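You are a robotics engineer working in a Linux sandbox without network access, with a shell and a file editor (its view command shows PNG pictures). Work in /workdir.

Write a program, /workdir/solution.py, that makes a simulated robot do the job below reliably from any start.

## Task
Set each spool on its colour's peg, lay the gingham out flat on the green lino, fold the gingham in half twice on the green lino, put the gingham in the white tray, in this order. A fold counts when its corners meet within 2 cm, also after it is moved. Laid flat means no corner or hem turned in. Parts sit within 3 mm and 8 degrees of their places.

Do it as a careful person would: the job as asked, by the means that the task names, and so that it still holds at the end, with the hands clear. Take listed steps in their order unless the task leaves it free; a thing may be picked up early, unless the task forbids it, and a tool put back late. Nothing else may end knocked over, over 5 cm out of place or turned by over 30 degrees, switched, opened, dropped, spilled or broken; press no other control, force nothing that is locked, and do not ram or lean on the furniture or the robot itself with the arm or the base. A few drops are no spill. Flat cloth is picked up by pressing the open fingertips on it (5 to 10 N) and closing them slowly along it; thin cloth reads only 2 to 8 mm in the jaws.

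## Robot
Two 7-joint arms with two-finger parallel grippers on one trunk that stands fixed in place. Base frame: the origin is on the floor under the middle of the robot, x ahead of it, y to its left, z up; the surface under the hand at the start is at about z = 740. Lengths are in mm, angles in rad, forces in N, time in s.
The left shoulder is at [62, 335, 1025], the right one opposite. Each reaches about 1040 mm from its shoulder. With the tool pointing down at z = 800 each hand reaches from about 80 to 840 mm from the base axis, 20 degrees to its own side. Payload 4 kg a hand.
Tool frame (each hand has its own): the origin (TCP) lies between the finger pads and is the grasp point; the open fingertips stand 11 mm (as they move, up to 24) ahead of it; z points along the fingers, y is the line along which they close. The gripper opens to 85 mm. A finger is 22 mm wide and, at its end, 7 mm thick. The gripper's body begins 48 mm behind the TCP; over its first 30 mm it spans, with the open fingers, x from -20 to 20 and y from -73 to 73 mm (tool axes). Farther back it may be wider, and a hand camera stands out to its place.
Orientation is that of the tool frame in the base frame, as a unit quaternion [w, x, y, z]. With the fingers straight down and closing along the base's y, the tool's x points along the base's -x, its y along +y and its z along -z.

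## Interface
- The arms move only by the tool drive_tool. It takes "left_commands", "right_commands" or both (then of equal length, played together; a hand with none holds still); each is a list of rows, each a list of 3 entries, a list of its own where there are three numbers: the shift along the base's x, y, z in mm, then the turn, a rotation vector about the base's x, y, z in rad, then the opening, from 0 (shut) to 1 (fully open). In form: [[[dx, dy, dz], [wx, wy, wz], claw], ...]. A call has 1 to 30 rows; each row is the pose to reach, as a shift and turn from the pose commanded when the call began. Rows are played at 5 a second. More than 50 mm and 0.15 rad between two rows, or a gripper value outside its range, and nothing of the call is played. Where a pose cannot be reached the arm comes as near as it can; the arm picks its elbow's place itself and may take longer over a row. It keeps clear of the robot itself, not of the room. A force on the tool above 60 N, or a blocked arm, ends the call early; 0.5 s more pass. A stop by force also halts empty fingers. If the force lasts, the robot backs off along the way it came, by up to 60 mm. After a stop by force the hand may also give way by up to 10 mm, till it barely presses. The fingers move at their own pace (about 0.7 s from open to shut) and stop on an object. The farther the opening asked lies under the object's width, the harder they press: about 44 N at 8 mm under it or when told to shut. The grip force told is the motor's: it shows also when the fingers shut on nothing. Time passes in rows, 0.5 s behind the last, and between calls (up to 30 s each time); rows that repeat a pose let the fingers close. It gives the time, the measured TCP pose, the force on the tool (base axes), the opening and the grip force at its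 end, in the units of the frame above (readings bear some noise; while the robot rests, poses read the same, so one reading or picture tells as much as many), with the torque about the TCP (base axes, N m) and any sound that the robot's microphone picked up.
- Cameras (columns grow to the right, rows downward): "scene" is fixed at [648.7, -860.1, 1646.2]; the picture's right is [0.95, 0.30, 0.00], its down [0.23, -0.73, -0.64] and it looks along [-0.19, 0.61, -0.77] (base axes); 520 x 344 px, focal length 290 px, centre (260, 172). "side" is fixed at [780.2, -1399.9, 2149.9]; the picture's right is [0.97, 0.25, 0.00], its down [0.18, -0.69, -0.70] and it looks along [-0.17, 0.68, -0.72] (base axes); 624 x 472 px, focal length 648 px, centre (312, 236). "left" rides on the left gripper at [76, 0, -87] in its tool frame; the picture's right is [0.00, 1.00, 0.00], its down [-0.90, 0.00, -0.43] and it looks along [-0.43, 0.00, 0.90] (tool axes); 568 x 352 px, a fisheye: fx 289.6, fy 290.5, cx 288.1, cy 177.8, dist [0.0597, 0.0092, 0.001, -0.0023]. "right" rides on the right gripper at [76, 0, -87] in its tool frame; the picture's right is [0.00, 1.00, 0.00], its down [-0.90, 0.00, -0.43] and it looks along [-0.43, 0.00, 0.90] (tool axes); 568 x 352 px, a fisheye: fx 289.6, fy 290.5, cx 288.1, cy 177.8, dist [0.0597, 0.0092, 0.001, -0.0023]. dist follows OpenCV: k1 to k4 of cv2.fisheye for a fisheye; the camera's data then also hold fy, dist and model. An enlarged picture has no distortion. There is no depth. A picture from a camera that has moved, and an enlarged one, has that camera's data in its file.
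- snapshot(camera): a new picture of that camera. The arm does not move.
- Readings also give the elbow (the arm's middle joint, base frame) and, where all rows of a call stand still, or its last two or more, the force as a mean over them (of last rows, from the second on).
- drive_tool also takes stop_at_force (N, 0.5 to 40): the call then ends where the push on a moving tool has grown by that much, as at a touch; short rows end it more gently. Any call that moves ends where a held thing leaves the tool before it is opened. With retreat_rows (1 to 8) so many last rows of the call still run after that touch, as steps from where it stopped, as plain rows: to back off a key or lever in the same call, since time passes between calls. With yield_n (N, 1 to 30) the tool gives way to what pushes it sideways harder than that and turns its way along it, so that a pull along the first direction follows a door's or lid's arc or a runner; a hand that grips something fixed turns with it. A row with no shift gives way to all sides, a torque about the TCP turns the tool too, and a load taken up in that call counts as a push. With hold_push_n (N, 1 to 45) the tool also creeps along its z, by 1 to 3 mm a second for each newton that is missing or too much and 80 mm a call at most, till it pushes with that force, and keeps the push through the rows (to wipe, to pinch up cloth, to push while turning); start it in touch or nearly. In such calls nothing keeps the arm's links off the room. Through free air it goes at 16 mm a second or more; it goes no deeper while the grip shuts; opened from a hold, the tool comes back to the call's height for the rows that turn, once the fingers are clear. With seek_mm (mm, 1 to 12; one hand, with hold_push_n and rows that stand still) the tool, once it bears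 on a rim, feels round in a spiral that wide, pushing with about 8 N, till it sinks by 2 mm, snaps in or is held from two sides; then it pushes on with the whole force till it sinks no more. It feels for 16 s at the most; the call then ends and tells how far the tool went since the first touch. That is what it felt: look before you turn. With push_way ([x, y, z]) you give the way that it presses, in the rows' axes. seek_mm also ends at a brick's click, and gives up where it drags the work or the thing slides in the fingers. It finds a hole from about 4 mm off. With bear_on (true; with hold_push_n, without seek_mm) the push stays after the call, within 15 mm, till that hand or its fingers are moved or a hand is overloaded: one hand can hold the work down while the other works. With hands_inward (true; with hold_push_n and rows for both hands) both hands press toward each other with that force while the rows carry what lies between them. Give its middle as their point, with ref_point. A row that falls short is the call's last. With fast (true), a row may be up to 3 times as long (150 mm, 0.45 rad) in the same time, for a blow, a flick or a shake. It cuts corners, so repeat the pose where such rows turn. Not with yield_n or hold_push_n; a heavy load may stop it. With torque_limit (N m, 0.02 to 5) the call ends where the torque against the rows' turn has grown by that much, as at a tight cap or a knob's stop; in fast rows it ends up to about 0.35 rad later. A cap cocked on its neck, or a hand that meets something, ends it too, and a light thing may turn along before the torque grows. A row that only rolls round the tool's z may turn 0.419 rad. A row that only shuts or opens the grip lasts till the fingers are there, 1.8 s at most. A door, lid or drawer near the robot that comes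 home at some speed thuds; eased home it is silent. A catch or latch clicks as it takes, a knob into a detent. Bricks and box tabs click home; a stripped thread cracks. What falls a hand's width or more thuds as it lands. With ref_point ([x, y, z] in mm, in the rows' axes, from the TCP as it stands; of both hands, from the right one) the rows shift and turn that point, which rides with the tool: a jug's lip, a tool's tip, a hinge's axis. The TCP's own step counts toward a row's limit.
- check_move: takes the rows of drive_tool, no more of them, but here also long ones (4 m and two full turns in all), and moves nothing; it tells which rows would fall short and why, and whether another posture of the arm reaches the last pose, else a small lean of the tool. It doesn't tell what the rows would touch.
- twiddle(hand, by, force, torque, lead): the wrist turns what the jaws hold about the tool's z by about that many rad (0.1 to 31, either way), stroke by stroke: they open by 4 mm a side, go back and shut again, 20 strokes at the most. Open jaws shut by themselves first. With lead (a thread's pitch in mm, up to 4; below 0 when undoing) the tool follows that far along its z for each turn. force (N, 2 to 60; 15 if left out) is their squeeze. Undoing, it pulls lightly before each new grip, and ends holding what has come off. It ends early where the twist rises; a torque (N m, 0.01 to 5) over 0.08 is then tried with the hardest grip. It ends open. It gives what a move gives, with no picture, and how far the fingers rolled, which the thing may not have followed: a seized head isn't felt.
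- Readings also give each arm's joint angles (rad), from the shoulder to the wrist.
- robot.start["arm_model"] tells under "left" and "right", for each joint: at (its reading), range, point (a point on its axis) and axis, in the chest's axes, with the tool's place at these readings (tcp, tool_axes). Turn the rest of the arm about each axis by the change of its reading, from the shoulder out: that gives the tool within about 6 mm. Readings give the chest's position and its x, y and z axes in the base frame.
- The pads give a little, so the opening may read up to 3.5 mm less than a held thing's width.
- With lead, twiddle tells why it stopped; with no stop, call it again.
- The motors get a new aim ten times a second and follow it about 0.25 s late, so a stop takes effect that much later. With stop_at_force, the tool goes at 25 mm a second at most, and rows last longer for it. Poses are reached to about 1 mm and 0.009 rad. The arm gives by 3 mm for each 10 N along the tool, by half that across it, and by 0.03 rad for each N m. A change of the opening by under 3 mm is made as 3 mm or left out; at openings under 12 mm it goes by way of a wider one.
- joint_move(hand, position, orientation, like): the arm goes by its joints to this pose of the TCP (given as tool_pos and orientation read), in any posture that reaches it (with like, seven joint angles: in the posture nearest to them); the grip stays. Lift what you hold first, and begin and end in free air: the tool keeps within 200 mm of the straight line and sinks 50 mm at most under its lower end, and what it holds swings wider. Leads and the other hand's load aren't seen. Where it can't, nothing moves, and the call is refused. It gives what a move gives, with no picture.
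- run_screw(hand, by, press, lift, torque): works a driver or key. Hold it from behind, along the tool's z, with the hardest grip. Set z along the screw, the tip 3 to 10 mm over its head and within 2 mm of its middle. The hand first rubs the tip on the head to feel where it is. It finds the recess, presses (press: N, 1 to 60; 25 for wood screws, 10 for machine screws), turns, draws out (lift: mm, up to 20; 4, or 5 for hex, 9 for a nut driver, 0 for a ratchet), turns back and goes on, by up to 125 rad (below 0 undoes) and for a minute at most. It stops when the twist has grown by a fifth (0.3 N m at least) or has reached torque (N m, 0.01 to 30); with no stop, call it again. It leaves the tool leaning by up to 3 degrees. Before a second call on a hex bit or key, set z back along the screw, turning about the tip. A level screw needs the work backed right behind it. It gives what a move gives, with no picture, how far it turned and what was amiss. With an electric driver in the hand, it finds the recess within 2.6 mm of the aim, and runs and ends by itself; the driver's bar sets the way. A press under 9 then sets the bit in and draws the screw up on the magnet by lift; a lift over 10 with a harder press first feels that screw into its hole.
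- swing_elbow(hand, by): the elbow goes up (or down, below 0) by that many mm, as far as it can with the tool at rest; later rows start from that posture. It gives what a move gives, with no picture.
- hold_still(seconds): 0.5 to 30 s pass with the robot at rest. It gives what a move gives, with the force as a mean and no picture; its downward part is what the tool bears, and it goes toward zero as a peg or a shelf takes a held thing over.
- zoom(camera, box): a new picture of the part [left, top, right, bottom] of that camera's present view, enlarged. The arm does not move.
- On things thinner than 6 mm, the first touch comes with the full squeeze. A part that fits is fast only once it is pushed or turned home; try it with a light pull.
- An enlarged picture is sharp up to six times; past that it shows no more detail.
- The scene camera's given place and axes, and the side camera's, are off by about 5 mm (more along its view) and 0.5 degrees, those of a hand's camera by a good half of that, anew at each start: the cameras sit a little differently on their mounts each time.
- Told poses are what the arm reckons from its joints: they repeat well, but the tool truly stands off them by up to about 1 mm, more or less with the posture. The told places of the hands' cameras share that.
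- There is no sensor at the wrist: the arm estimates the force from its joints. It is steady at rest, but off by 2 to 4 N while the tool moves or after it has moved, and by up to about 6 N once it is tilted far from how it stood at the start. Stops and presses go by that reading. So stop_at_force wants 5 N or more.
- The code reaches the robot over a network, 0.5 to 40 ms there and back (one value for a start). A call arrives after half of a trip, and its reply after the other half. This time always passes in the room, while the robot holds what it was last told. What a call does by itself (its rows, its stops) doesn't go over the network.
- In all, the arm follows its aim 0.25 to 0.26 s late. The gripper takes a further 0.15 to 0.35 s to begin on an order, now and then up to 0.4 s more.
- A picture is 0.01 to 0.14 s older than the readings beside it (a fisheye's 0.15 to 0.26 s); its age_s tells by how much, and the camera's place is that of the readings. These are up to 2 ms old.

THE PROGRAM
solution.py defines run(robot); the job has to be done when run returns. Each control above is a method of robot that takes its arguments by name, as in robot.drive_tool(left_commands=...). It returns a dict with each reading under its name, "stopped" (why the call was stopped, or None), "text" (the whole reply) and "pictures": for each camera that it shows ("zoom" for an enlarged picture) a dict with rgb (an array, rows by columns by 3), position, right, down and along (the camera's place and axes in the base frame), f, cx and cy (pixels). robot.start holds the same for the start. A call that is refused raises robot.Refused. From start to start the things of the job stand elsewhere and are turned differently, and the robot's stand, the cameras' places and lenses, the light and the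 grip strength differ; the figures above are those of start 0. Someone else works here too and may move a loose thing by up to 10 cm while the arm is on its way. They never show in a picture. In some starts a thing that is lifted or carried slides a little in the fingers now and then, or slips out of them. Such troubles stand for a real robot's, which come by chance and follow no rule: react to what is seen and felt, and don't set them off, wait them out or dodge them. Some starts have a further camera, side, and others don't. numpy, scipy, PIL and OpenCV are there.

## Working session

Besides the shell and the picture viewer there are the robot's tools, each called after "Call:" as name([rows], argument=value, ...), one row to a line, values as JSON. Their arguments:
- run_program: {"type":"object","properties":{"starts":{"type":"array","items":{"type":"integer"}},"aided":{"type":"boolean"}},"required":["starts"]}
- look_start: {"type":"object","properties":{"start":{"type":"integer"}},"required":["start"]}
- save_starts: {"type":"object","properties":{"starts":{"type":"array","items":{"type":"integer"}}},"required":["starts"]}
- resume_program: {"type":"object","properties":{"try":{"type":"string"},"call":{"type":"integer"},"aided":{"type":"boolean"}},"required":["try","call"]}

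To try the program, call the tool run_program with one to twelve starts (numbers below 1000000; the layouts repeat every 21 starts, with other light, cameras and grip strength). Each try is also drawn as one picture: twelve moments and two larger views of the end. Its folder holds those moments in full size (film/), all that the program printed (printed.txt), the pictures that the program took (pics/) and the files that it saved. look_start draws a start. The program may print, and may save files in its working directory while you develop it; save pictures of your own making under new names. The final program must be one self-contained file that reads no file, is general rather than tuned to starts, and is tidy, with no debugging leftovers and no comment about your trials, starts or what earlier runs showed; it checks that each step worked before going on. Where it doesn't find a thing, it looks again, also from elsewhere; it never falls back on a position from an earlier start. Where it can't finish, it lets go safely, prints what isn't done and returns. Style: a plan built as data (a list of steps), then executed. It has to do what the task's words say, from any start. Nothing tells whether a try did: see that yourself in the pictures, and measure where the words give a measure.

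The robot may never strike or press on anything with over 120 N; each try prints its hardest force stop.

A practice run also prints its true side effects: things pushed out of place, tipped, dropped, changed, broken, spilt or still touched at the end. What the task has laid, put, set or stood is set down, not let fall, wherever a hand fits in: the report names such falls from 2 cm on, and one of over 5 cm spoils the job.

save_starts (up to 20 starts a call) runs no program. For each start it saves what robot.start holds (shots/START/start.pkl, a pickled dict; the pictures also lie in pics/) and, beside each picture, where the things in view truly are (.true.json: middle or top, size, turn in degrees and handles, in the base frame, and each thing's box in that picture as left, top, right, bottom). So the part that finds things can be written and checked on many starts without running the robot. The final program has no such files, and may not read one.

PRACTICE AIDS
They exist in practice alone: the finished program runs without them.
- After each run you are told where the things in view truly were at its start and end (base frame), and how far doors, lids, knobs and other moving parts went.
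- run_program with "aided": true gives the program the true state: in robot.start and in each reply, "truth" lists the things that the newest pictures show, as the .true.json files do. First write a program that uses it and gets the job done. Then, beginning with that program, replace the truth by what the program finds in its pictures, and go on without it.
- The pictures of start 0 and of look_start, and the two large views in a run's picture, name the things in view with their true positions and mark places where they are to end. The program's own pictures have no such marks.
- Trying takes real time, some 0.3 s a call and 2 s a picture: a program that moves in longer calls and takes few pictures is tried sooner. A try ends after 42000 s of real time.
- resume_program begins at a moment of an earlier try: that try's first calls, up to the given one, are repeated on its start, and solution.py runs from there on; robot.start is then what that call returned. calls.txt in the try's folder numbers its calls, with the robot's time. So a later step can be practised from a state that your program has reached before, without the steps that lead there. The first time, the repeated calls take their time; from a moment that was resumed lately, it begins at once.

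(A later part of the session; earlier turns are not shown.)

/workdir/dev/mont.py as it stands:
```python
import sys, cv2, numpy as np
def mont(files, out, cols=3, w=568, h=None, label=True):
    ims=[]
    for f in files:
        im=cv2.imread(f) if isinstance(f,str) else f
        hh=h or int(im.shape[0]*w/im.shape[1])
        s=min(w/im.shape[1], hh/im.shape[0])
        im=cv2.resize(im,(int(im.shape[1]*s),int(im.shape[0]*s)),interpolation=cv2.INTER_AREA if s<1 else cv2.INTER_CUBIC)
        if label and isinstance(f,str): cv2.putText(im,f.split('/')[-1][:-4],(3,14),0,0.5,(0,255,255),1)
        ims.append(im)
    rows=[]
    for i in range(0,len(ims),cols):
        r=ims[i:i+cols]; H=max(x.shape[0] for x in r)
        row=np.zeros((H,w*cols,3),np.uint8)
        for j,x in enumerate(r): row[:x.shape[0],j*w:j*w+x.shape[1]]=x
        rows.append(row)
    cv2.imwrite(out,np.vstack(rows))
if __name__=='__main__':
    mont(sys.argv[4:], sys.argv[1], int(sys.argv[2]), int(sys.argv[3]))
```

Call:
resume_program(try="019_start18", call=163, aided=true)

```text
start 18: the program ran to its end; ended at 333 s after 18 calls; force stops 0; side effects: none; picture: runs/022_start18/film.png
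truly, at the start (base frame, mm): red linen spool middle [397.0, 169.0, 769.0], turned 22.0 degrees; green linen spool middle [566.0, 160.0, 761.0], turned -68.0 degrees; blue linen spool middle [245.0, 150.0, 769.0], turned 123.0 degrees; yellow linen spool middle [333.0, 157.0, 769.0], turned -90.0 degrees; black linen spool middle [502.0, 175.0, 769.0], turned 176.0 degrees; gingham middle [695.0, 200.0, 761.0], its own corners [[712.0, 169.0, 744.0], [730.0, 75.0, 754.0], [734.0, 96.0, 776.0], [627.0, 305.0, 741.0]], 24% lying open; green lino top [490.0, -135.0, 740.0], turned -90.0 degrees; fabric tray top [385.0, -453.0, 744.0], turned -99.0 degrees; thread stand middle [393.0, 245.0, 772.0], turned -90.0 degrees; thread board middle [393.0, 205.0, 744.0], turned -90.0 degrees
truly, at the end (base frame, mm): red linen spool middle [397.0, 169.0, 769.0], turned 22.0 degrees; green linen spool middle [566.0, 160.0, 761.0], turned -68.0 degrees; blue linen spool middle [245.0, 150.0, 769.0], turned 123.0 degrees; yellow linen spool middle [333.0, 157.0, 769.0], turned -90.0 degrees; black linen spool middle [502.0, 175.0, 769.0], turned 176.0 degrees; gingham middle [462.0, -92.0, 742.0], its own corners [[381.0, -275.0, 746.0], [377.0, 70.0, 744.0], [377.0, 90.0, 750.0], [377.0, -263.0, 751.0]], 51% lying open; green lino top [490.0, -135.0, 740.0], turned -90.0 degrees; fabric tray top [385.0, -453.0, 744.0], turned -99.0 degrees; thread board middle [393.0, 205.0, 744.0], turned -90.0 degrees; thread stand middle [393.0, 245.0, 772.0], turned -90.0 degrees; yellow painting t-shirt middle [666.0, -460.0, 775.0], its own corners (two of the hem, then the upper outer ends) [[747.0, -465.0, 742.0], [671.0, -483.0, 741.0], [650.0, -362.0, 741.0], [727.0, -533.0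, 743.0]], the middle of its top edge [574.0, -407.0, 742.0], 17% lying open; white tray middle [385.0, -453.0, 755.0], turned -99.0 degrees
```

```bash
cd /workdir; cut -c1-200 runs/021_start18/log.txt runs/022_start18/log.txt; python3 dev/mont.py view/m.png 4 400 $(ls runs/021_start18/pics/*zoom.png | head -6) runs/021_start18/v*.jpg runs/022_start18/v*.jpg $(ls runs/022_start18/pics/*zoom.png | head -4)
```

```text
run 21 1798833533.5100923
[4 t311] pinched l[685, 66, 787] w2.2 r[682, -252, 786] w2.2 [[339, -274, 741], [352, 71, 741], [685, 82, 765], [683, -262, 762]] 0.93
[7 t315] over l[355, 60, 771] w2.2 r[340, -257, 772] w2.2 [[328, -267, 741], [353, 69, 741], [356, 76, 749], [341, -268, 748]] 0.46
[10 t317] open [[337, -270, 741], [352, 70, 741], [349, 66, 780], [356, -265, 757]] 0.48
[18 t323] see [([501, -281], 0.77, 168), ([507, 81], 0.71, 153), ([325, -276], 0.46, 8), ([315, 70], 0.31, 1)] 0.5
[18 t323] fold1 [[331, -271, 741], [354, 70, 741], [314, 71, 753], [334, -265, 758]] 0.5
{'right': (array([347.2,  58. , 769.8]), 3.141592653589793, 4.084538946525592), 'left': (array([493.2,  58. , 769.8]), 3.141592653589793, 2.570636159611949)} -9.345772876467784
1798833594.7815633
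run 22 1798833623.8720984
[4 t316] pinched l[516, 64, 788] w2.2 r[507, -255, 788] w2.2 [[352, -271, 741], [370, 74, 741], [684, 81, 741], [670, -270, 741]] 0.86
[7 t320] hang l[290, 66, 975] w2.2 r[288, -252, 975] w2.2 [[291, -273, 794], [284, 70, 789], [290, 91, 778], [282, -260, 784]] 0.09
[9 t325] laid l[541, 66, 771] w2.2 r[541, -252, 770] w2.2 [[381, -275, 745], [377, 70, 744], [377, 90, 750], [377, -263, 751]] 0.5
[18 t333] see [([554, 94], 0.75, 177), ([559, -265], 0.72, 179), ([373, -272], 0.44, 9), ([377, 93], 0.16, 3)] 0.51
[18 t333] fold1 [[381, -275, 746], [377, 70, 744], [377, 90, 750], [377, -263, 751]] 0.51
{'right': (array([394. , -94.5, 765.5]), 3.141592653589793, 3.7685058719296904), 'left': (array([538. , -94.5, 765.5]), 3.141592653589793, 2.4075022641055663)} -10.43395817841607
1798833751.467951
```

View /workdir/view/m.png

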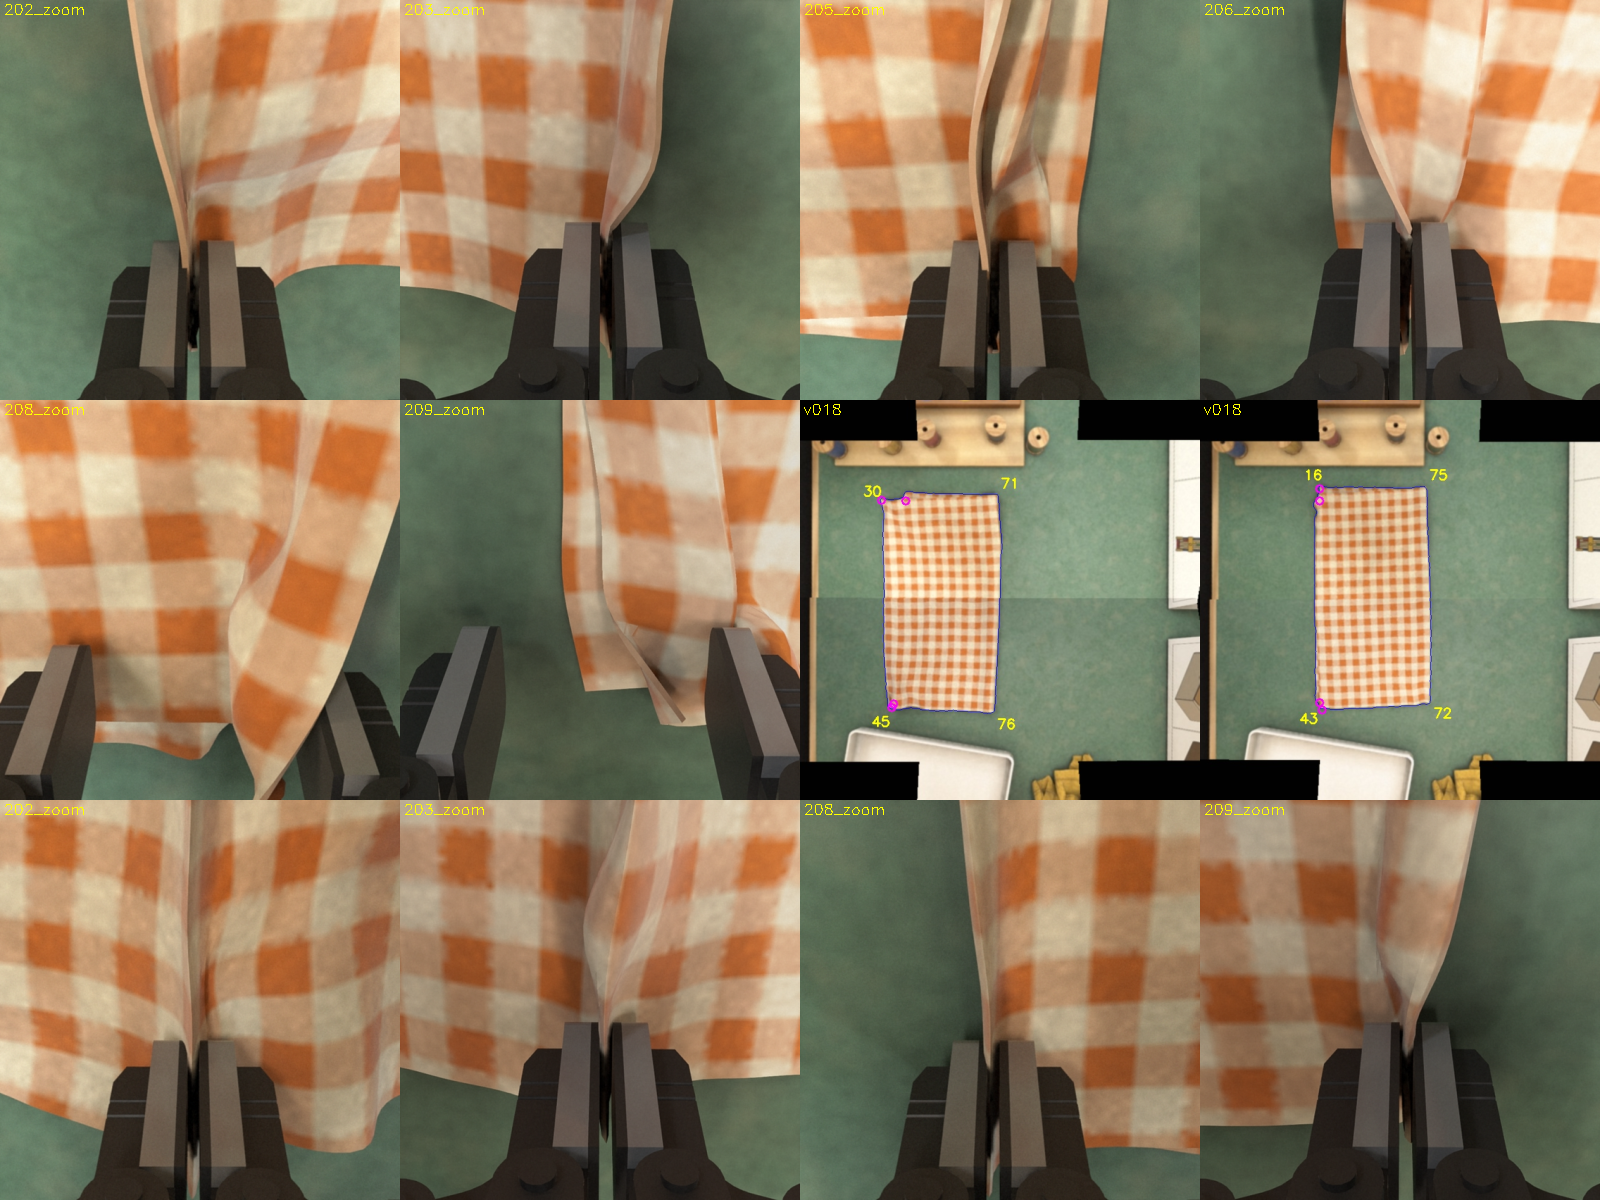

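```bash
cd /workdir && wc -l dev/*.py && cat dev/mk.sh && cat dev/tail.py
```

```text
   78 dev/base.py
  138 dev/bench.py
   25 dev/cal.py
   50 dev/cal2.py
   41 dev/cal3.py
   22 dev/clog.py
  257 dev/cloth.py
   38 dev/cs.py
   63 dev/dbg.py
   26 dev/e1.py
   20 dev/e10.py
   17 dev/e11.py
    6 dev/e12.py
    3 dev/e13.py
   14 dev/e14.py
   31 dev/e15.py
   21 dev/e2.py
   24 dev/e3.py
   25 dev/e4.py
   24 dev/e5.py
   25 dev/e6.py
   26 dev/e7.py
   13 dev/e8.py
   16 dev/e9.py
   29 dev/log.py
   19 dev/mont.py
  179 dev/motion.py
    6 dev/pj.py
  286 dev/see.py
   61 dev/seecloth.py
  263 dev/spools.py
   18 dev/t1.py
    6 dev/t2.py
   20 dev/t3.py
   10 dev/tail.py
 1900 total
#!/bin/bash
cd /workdir; f=""; for n in "$@"; do f="$f dev/$n.py"; done
cat $f dev/tail.py > solution.py && python3 -m py_compile solution.py && date

import builtins as _b, traceback as _tb
_log=open('log.txt','w')
def print(*a,**k):
    k.pop('flush',None); _b.print(*a,file=_log,flush=True,**k)
_run=run
def run(robot):
    try: _run(robot)
    except SystemExit: print('ABORT')
    except Exception: print(_tb.format_exc()); _b.print('EXC')
```

```bash
cd /workdir && cat dev/motion.py
```

```text
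import itertools

import cv2
import numpy as np
from scipy.spatial.transform import Rotation

HANDS = ("left", "right")
SHOULDER = {"left": np.array([62.0, 335.0, 1025.0]), "right": np.array([62.0, -335.0, 1025.0])}
UPPER_ARM, FOREARM, HAND_LENGTH = 421.0, 314.0, 310.0
FULL_OPENING = 85.0
DOWN = np.diag([-1.0, 1.0, -1.0])
CAMERA_AT = np.array([76.0, 0.0, -87.0])
UP = np.array([0.0, 0.0, 1.0])


def norm(v):
    return float(np.linalg.norm(v))


def unit(v):
    v = np.asarray(v, float)
    return v / max(norm(v), 1e-9)


def at(xy, z):
    return np.array([xy[0], xy[1], z], float)


def heading(v):
    return float(np.arctan2(v[1], v[0]))


def toward(angle):
    return np.array([np.cos(angle), np.sin(angle)])


def across(v):
    return np.array([-v[1], v[0]], float)


def wrap(angle, period=2 * np.pi):
    return (angle + period / 2) % period - period / 2


def rotation(vector):
    return Rotation.from_rotvec(vector).as_matrix()


def other(hand):
    return HANDS[hand == "left"]


def tip_ahead(width):
    """How far the fingertips stand ahead of the TCP at this opening."""
    return float(np.sqrt(57.15 ** 2 - (width / 2 - 4.9) ** 2) - 32.8)


class Pose:
    """A hand's place, its yaw (not wrapped), the way and angle its tips lean, and its opening."""

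    def __init__(self, p, yaw, lean=(0.0, 0.0), width=FULL_OPENING):
        self.p, self.yaw = np.array(p, float), float(yaw)
        self.lean, self.width = np.array(lean, float), float(width)

    @property
    def axes(self):
        return rotation([self.lean[1], -self.lean[0], 0]) @ rotation([0, 0, self.yaw]) @ DOWN

    def but(self, **changes):
        return Pose(**{**vars(self), **changes})

    def shifted(self, shift):
        return self.but(p=self.p + shift)

    def blend(self, goal, t):
        return Pose(**{k: v + t * (vars(goal)[k] - v) for k, v in vars(self).items()})


def split_axes(axes):
    """The yaw and lean of a tool frame."""
    z = axes[:, 2]
    lean = unit(z[:2]) * np.arccos(np.clip(-z[2], -1, 1))
    upright = rotation([lean[1], -lean[0], 0]).T @ axes
    return heading(-upright[:, 0]), lean


def mid_yaw(hand, p):
    """The yaw at which the wrist's last joint stands in the middle of its range."""
    return heading(np.asarray(p)[:2] - SHOULDER[hand][:2]) + np.pi


def easy_yaw(hand, p, yaw, period=np.pi):
    """Of the yaws that are alike, the one that leaves the wrist most room."""
    middle = mid_yaw(hand, p)
    return middle + wrap(yaw - middle, period)


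def in_reach(hand, pose, margin=30.0):
    z = pose.axes[:, 2]
    arm = pose.p - HAND_LENGTH * z - SHOULDER[hand]
    d = norm(arm)
    if not 265 < d < UPPER_ARM + FOREARM - margin:
        return False
    along = (d * d + UPPER_ARM ** 2 - FOREARM ** 2) / (2 * d)
    elbow = along * arm / d + np.sqrt(UPPER_ARM ** 2 - along ** 2) * unit(UP - arm * arm[2] / d ** 2)
    return unit(arm - elbow) @ z > np.cos(1.9)


def reachable(hand, pose):
    """The pose, with the tips leaning away from the shoulder as far as the arm needs."""
    outward = unit(pose.p[:2] - SHOULDER[hand][:2])
    for angle in np.arange(0, 1.3, 0.03):
        trial = pose.but(lean=pose.lean + angle * outward)
        if in_reach(hand, trial):
            return trial
    return pose


class Arms:
    """Moves the hands through absolute poses."""

    def __init__(self, robot):
        self.robot, self.last = robot, robot.start
        self.asked = {h: 0.0 if self.last[h + "_finger_force"] > 5 else self.opening(h) for h in HANDS}

    def opening(self, hand):
        return min(float(self.last[hand + "_gripper_width"]), FULL_OPENING)

    def force(self, hand):
        return np.array(self.last[hand + "_force"], float)

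    def pose(self, hand):
        w, x, y, z = self.last[hand + "_orientation"]
        yaw, lean = split_axes(Rotation.from_quat([x, y, z, w]).as_matrix())
        p = self.last[hand + "_tool_pos"]
        roll = self.last[hand + "_joint angles"][6] * (1 if hand == "left" else -1)
        guess = mid_yaw(hand, p) - roll
        return Pose(p, guess + wrap(yaw - guess), lean, self.asked[hand])

    def move(self, paths, step=45.0, turn=0.14, **options):
        """Takes each hand through its list of poses; the lists are equally long and played together."""
        now = {h: self.pose(h) for h in paths}
        rows = {h: [] for h in paths}
        for goals in zip(*paths.values()):
            legs = [(now[h], goal) for h, goal in zip(paths, goals)]
            count = max(self.rows_needed(a, b, step, turn) for a, b in legs)
            for h, (a, b) in zip(paths, legs):
                rows[h] += [a.blend(b, (i + 1) / count) for i in range(count)]
                now[h] = b
        for first in range(0, len(next(iter(rows.values()))), 30):
            part = {h: rows[h][first:first + 30] for h in paths}
            self.last = self.robot.drive_tool(**{h + "_commands": self.encode(h, part[h]) for h in paths}, **options)
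            self.asked.update({h: part[h][-1].width for h in paths})
            if self.last["stopped"]:
                return False
            if "hold_push_n" not in options and any(norm(self.pose(h).p - part[h][-1].p) > 8 for h in paths):
                return False
        return True

    @staticmethod
    def rows_needed(a, b, step, turn):
        tilt, roll = norm(b.lean - a.lean), abs(b.yaw - a.yaw)
        upright = max(norm(a.lean), norm(b.lean)) < 0.5
        angle = np.hypot(tilt, roll) * 1.05 if upright else tilt + roll
        return int(max(1, np.ceil(norm(b.p - a.p) / step), np.ceil(angle / turn)))

    def encode(self, hand, poses):
        base = self.pose(hand)
        return [[(q.p - base.p).tolist(), Rotation.from_matrix(q.axes @ base.axes.T).as_rotvec().tolist(),
                 float(np.clip(q.width / FULL_OPENING, 0, 1))] for q in poses]

    def go(self, hand, *poses, **options):
        return self.move({hand: poses}, **options)

    def grip(self, widths):
        self.move({h: [self.pose(h).but(width=w)] for h, w in widths.items()})

    def rest(self, seconds=0.5):
        self.last = self.robot.hold_still(seconds=seconds)
```

```bash
cd /workdir && cat dev/see.py
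```

```text
# ---------------------------------------------------------------- pictures

TABLE = 740.0
CAMERA_TILT = 0.445
CAMERA_AXES = np.array([[0, 1, 0], [-0.9025, 0, -0.4306], [-0.4306, 0, 0.9025]])
ABOVE_FINGERS, WIDE, FINGERTIPS = (168, 0, 408, 240), (112, 0, 464, 352), (144, 64, 432, 352)


def lookup(image, pixels):
    """The image's values at these (column, row) places."""
    pixels = np.asarray(pixels, np.float32)
    grid = pixels.reshape(-1, pixels.shape[-2], 2)
    values = cv2.remap(image, grid, None, cv2.INTER_LINEAR, borderMode=cv2.BORDER_REPLICATE)
    return values.reshape(pixels.shape[:-1] + image.shape[2:])


def blur(image, sigma):
    return cv2.GaussianBlur(image.astype(np.float32), (0, 0), sigma)


def circle(count):
    angles = np.arange(count) * 2 * np.pi / count
    return np.stack([np.cos(angles), np.sin(angles)], -1)


def lattice(*ranges):
    return np.stack(np.meshgrid(*ranges, indexing="ij"), -1).reshape(-1, len(ranges))


class Picture:
    """An enlarged picture of a hand's camera, which truly sits off its told place by offset."""

    def __init__(self, shot, offset=(0, 0, 0)):
        self.rgb = np.asarray(shot["rgb"], np.float32)
        self.axes = np.array([shot["right"], shot["down"], shot["along"]])
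        self.eye = np.array(shot["position"]) + np.array(offset) @ self.axes
        self.f, self.centre = shot["f"], np.array([shot["cx"], shot["cy"]])

    def sample(self, points):
        """The colours at these points, and whether each shows in the picture clear of the fingers."""
        seen_from = (points - self.eye) @ self.axes.T
        slopes = seen_from[..., :2] / np.maximum(seen_from[..., 2:], 1)
        pixels = slopes * self.f + self.centre
        inside = np.all((pixels > 1) & (pixels < len(self.rgb) - 2), -1)
        clear = (slopes[..., 1] < 0.11) | ((abs(slopes[..., 0]) < 0.27) & (slopes[..., 1] < 0.55))
        return lookup(self.rgb, pixels), inside & clear

    def onto(self, point, z):
        """Where the line of sight through this point crosses the height z."""
        ray = point - self.eye
        return (self.eye + ray * (z - self.eye[2]) / ray[2])[:2]


def camera_offset(picture):
    """How far a hand's camera sits off its told place (its own axes), from the outline of the open pads."""
    half, tip, face = 11.3, 9.7, 42.6
    edge = [((x, face, tip), (0, 0, 1)) for x in np.linspace(-7, 7, 8)]
    edge += [((-half, face, z), (-1, 0, 0)) for z in np.linspace(tip - 24, tip - 4, 8)]
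    edge += [((half, face + y, tip), (0.3, 0, 0.3)) for y in np.linspace(0.5, 2.5, 6)]
    points, outward = np.concatenate([edge, np.array(edge) * [1, -1, 1]]).transpose(1, 0, 2)
    light = np.log(blur(picture.rgb[..., 1], 1.5) + 10)

    def light_at(places, offsets):
        seen = ((places - CAMERA_AT) @ CAMERA_AXES.T)[None] - offsets[:, None]
        return lookup(light, seen[..., :2] / seen[..., 2:] * picture.f + picture.centre)

    best = np.zeros(3)
    for span, count, step in ((9, 29, 2.5), (1.5, 13, 1.2), (0.5, 11, 1.0)):
        offsets = best + lattice(*[np.linspace(-span, span, count)] * 3)
        contrast = light_at(points + step * outward, offsets) - light_at(points - step * outward, offsets)
        best = offsets[np.clip(contrast, -0.2, 0.6).mean(1).argmax()]
    return best


class Map:
    """Pictures laid onto a level plane; each place shows the picture that was taken nearest to it."""

    def __init__(self, pictures, z, middle, half, grain=1.0):
        self.z, self.grain, self.origin = z, grain, np.array(middle[:2], float) - half
        xs, ys = (self.origin[i] + np.arange(0, 2 * np.broadcast_to(half, 2)[i], grain) for i in (0, 1))
        self.xy = np.stack(np.meshgrid(xs, ys), -1)
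        points = np.dstack([self.xy, np.full(self.xy.shape[:2], z)])
        self.rgb, best = np.zeros(points.shape, np.float32), np.full(points.shape[:2], np.inf)
        for picture in pictures:
            rgb, seen = picture.sample(points)
            far = np.linalg.norm(points - picture.eye, axis=-1)
            better = seen & (far < best)
            self.rgb[better], best[better] = rgb[better], far[better]
        self.seen = np.isfinite(best)
        self.rgb = blur(self.rgb, 0.7) + 1
        self.hue, self.saturation, self.light = cv2.split(cv2.cvtColor(self.rgb, cv2.COLOR_RGB2HSV))
        greenish = self.seen & self.hued(75, 190, 0.08) & (self.saturation < 0.55) & (self.light > 40)
        self.lino_rgb = np.median(self.rgb[greenish], 0) if greenish.mean() > 0.01 else np.array([110, 145, 120])
        tint = np.log(self.rgb / self.lino_rgb)
        self.warmth, self.shade = tint[..., 0] - tint[..., 1], np.exp(tint[..., 1])
        self.lino = self.seen & self.hued(65, 195, 0.05) & (self.warmth < 0.11) & (self.shade > 0.3)

    def hued(self, low, high, saturation):
        return ((self.hue - low) % 360 < (high - low) % 360) & (self.saturation > saturation)

    def colour(self, name):
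        """Where the map shows this colour of thread or disc."""
        return self.seen & {
            "red": self.hued(335, 14, 0.35),
            "green": self.hued(95, 165, 0.3) & (self.warmth < -0.17),
            "blue": self.hued(200, 250, 0.35),
            "yellow": self.hued(39, 72, 0.4),
            "black": (self.saturation < 0.25) & (self.shade < 0.72) & (self.warmth > 0.08),
        }[name]

    def at(self, image, xy):
        xy = np.asarray(xy, float)
        return lookup(image.astype(np.float32), (np.atleast_2d(xy) - self.origin) / self.grain).reshape(
            xy.shape[:-1] + image.shape[2:])

    def distance(self, mask):
        """How far each place is from the mask."""
        return np.minimum(cv2.distanceTransform((~mask).astype(np.uint8), cv2.DIST_L2, 5), 1e4) * self.grain

    def grown(self, mask, by):
        return self.distance(mask) <= by if by > 0 else self.distance(~mask) > -by

    def box(self, middle, way, half_length, half_width):
        offset = self.xy - middle
        return (abs(offset @ way) <= half_length) & (abs(offset @ across(way)) <= half_width)

    def spot(self, middle, radius):
        return np.linalg.norm(self.xy - middle, axis=-1) <= radius

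    def outlines(self, mask):
        """The outline of each patch in the mask, the largest first."""
        found, _ = cv2.findContours(mask.astype(np.uint8), cv2.RETR_EXTERNAL, cv2.CHAIN_APPROX_NONE)
        return [self.origin + c[:, 0] * self.grain for c in sorted(found, key=cv2.contourArea, reverse=True)]

    def filled(self, outline):
        mask = np.zeros(self.seen.shape, np.uint8)
        cv2.fillPoly(mask, [np.round((outline - self.origin) / self.grain).astype(np.int32)], 1)
        return mask > 0

    def gingham(self):
        """Where the map shows cloth with orange and pale checks."""
        warm = self.seen & (self.warmth > 0.11) & (self.shade > 0.35)
        orange = warm & self.hued(8, 36, 0.2) & (self.saturation > blur(self.saturation, 9 / self.grain) + 0.12)
        pale = warm & (self.shade > 0.9) & (self.saturation < blur(self.saturation, 9 / self.grain) - 0.08)
        checked = np.minimum(blur(orange, 12 / self.grain), blur(pale, 12 / self.grain)) > 0.07
        core = self.grown(self.grown(checked & warm, -14), 14)
        return np.any([self.filled(outline) for outline in self.outlines(warm & self.grown(core, 14))] + [core], 0)


def area(outline):
    return cv2.contourArea(outline.astype(np.float32))


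def hull(outline):
    return cv2.convexHull(outline.astype(np.float32))[:, 0].astype(float)


def centroid(outline):
    moments = cv2.moments(outline.astype(np.float32))
    return np.array([moments["m10"], moments["m01"]]) / max(moments["m00"], 1e-6)


# ---------------------------------------------------------------- finding pegs and spools

COLOURS = ("red", "green", "blue", "yellow", "black")
THREAD_TINTS = {"red": (0.85, -0.2), "green": (-0.42, -0.5), "blue": (-0.28, 0.42), "yellow": (0.27, -0.95),
                "black": (0.03, -0.12)}
SPOOL_RADIUS, SPOOL_LENGTH, THREAD_RADIUS, THREAD_LENGTH = 15.0, 42.0, 13.0, 35.0
BOARD_TOP, STAND_TOP, PEG_TOP, PEG_PITCH, DISC_RADIUS = TABLE + 8, TABLE + 26, TABLE + 56, 60.0, 21.3


def find_disc(picture, near):
    """The middle of the disc that lies about there, whatever its colour; None if there is none."""
    view = Map([picture], STAND_TOP, near, 50, 0.5)
    lab = cv2.cvtColor(view.rgb / 256, cv2.COLOR_RGB2Lab) * np.float32([0.4, 1, 1])
    best = np.array(near, float)
    for span, step, gap in ((20, 1.0, 1.8), (1.2, 0.2, 0.8)):
        middles = best + lattice(*[np.arange(-span, span + 0.1, step)] * 2)
        inner, outer = (view.at(lab, middles[:, None] + (DISC_RADIUS + r) * circle(48)) for r in (-gap, gap))
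        edge = np.linalg.norm(inner - outer, axis=-1)
        index = np.minimum(edge, 12 if step == 1 else 40).mean(1).argmax()
        best = middles[index]
    return best if np.median(edge[index]) > 4 else None


def find_discs(view):
    """The coloured discs that lie bare, each as its colour and middle."""
    discs = []
    for name in COLOURS[:-1]:
        for outline in view.outlines(view.grown(view.colour(name), 1.5))[:6]:
            middle, radius = cv2.minEnclosingCircle(outline.astype(np.float32))
            if abs(radius - DISC_RADIUS - 1) < 4.5 and area(hull(outline)) > 0.72 * np.pi * radius ** 2:
                discs.append((name, np.array(middle)))
    return discs


def find_pegs(view, holes=()):
    """The row of pegs from near to far, each as its disc's colour (None under a spool) and place; or None."""
    marks, black = [(None, hole) for hole in holes] + find_discs(view), view.colour("black")
    best, least = None, 0.25
    for (_, a), (_, b) in itertools.permutations(marks, 2):
        if abs(norm(b - a) - PEG_PITCH) > 5 or b[0] < a[0]:
            continue
        for first in range(len(COLOURS) - 1):
            slots = a + np.outer(np.arange(len(COLOURS)) - first, PEG_PITCH * unit(b - a))
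            hits = [next((mark for mark in marks if norm(mark[1] - slot) < 10), None) for slot in slots]
            seen = [i for i, hit in enumerate(hits) if hit]
            if len(seen) < len(COLOURS) - 1:
                continue
            pitch, start = np.polyfit(seen, [hits[i][1] for i in seen], 1)
            row = [(hit[0] if hit else "black", start + i * pitch) for i, hit in enumerate(hits)]
            fit = min([1.0] + [view.at(black, p + 17 * circle(24)).mean() - view.at(black, p + 26 * circle(24)).mean()
                               for name, p in row if name == "black"])
            if fit > least:
                best, least = row, fit
    return best


class Spool:
    """A standing spool's top, or a lying spool's middle and axis."""

    def __init__(self, xy, axis=None):
        self.xy, self.axis = np.array(xy, float), axis

    def footprint(self, view, margin=0.0):
        if self.axis is None:
            return view.spot(self.xy, SPOOL_RADIUS + margin)
        return view.box(self.xy, self.axis, SPOOL_LENGTH / 2 + margin, SPOOL_RADIUS + margin)


def find_holes(view):
    """Dark holes with bright wood all round them."""
    light = blur(view.rgb[..., 0], 1.0 / view.grain)
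    ring = [view.xy + 9 * way for way in circle(12)]
    dimmest = np.min([view.at(light, xy) for xy in ring], 0)
    wooden = np.all([view.at(view.seen & (view.warmth > 0.08), xy) > 0.5 for xy in ring], 0)
    holes = []
    for outline in view.outlines(wooden & (light < 0.62 * dimmest) & (dimmest > 0.75 * view.lino_rgb[0])):
        middle = outline.mean(0)
        depth = np.clip(0.75 * view.at(dimmest, middle) - light, 0, None) * view.spot(middle, 6.5)
        spread = np.linalg.eigvalsh(np.cov(view.xy[depth > 0].T)) if (depth > 0).sum() > 8 else [0, 1]
        if 18 < (depth > 0).sum() * view.grain ** 2 < 95 and spread[0] > 0.4 * spread[1]:
            holes.append((view.xy * depth[..., None]).sum((0, 1)) / depth.sum())
    return holes


def find_lying(view):
    """Spools on their sides: a block of thread between two wooden flanges."""
    along, wide = THREAD_LENGTH / 2, THREAD_RADIUS
    body = lattice(np.linspace(2 - along, along - 2, 7), np.linspace(2 - wide, wide - 2, 5))
    flanges = lattice([-along - 2, along + 2], np.linspace(-wide + 2, wide - 2, 7))
    sides = lattice(np.linspace(4 - along, along - 4, 7), [-wide - 2.5, wide + 2.5])
    trials = lattice(np.arange(-5, 5.1), np.arange(-5, 5.1), np.radians(np.arange(0, 180, 3)))
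    cos, sin = np.cos(trials[:, 2:]), np.sin(trials[:, 2:])
    spools = []
    for name in COLOURS:
        thread = view.colour(name)
        wood = (view.warmth > 0.13) & (view.shade > 0.6) & ~thread & view.seen
        thread_blur, wood_blur = blur(thread, 1 / view.grain), blur(wood, 1 / view.grain)
        for outline in view.outlines(view.grown(view.grown(thread, -3), 3)):
            if not 400 < area(outline) < 1350:
                continue

            def shares(image, points):
                turned = np.stack([cos * points[:, 0] - sin * points[:, 1], sin * points[:, 0] + cos * points[:, 1]], -1)
                return view.at(image, centroid(outline) + trials[:, None, :2] + turned)

            inside = shares(thread_blur, body).mean(1)
            ends = shares(wood_blur, flanges).reshape(len(trials), 2, -1).mean(2)
            beside = shares(thread_blur + 0.3 * wood_blur, sides).mean(1)
            best = (2 * inside + ends.mean(1) - beside).argmax()
            if inside[best] > 0.6 and ends[best].min() > 0.45:
                spools.append(Spool(centroid(outline) + trials[best, :2], toward(trials[best, 2])))
    return spools


def thread_colour(picture, foot):
    """The colour of the thread on a spool that stands with its foot there."""
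    facing = heading(picture.eye - foot)
    points = [foot + at(THREAD_RADIUS * toward(facing + turn), rise)
              for turn, rise in lattice(np.linspace(-0.5, 0.5, 7), np.linspace(9, 27, 9))]
    red, green, blue = np.log(np.median(picture.sample(np.array(points))[0], 0) + 1)
    print("thread", round(red - green, 2), round(blue - green, 2))
    return min(THREAD_TINTS, key=lambda name: norm(np.array([red - green, blue - green]) - THREAD_TINTS[name]))
```

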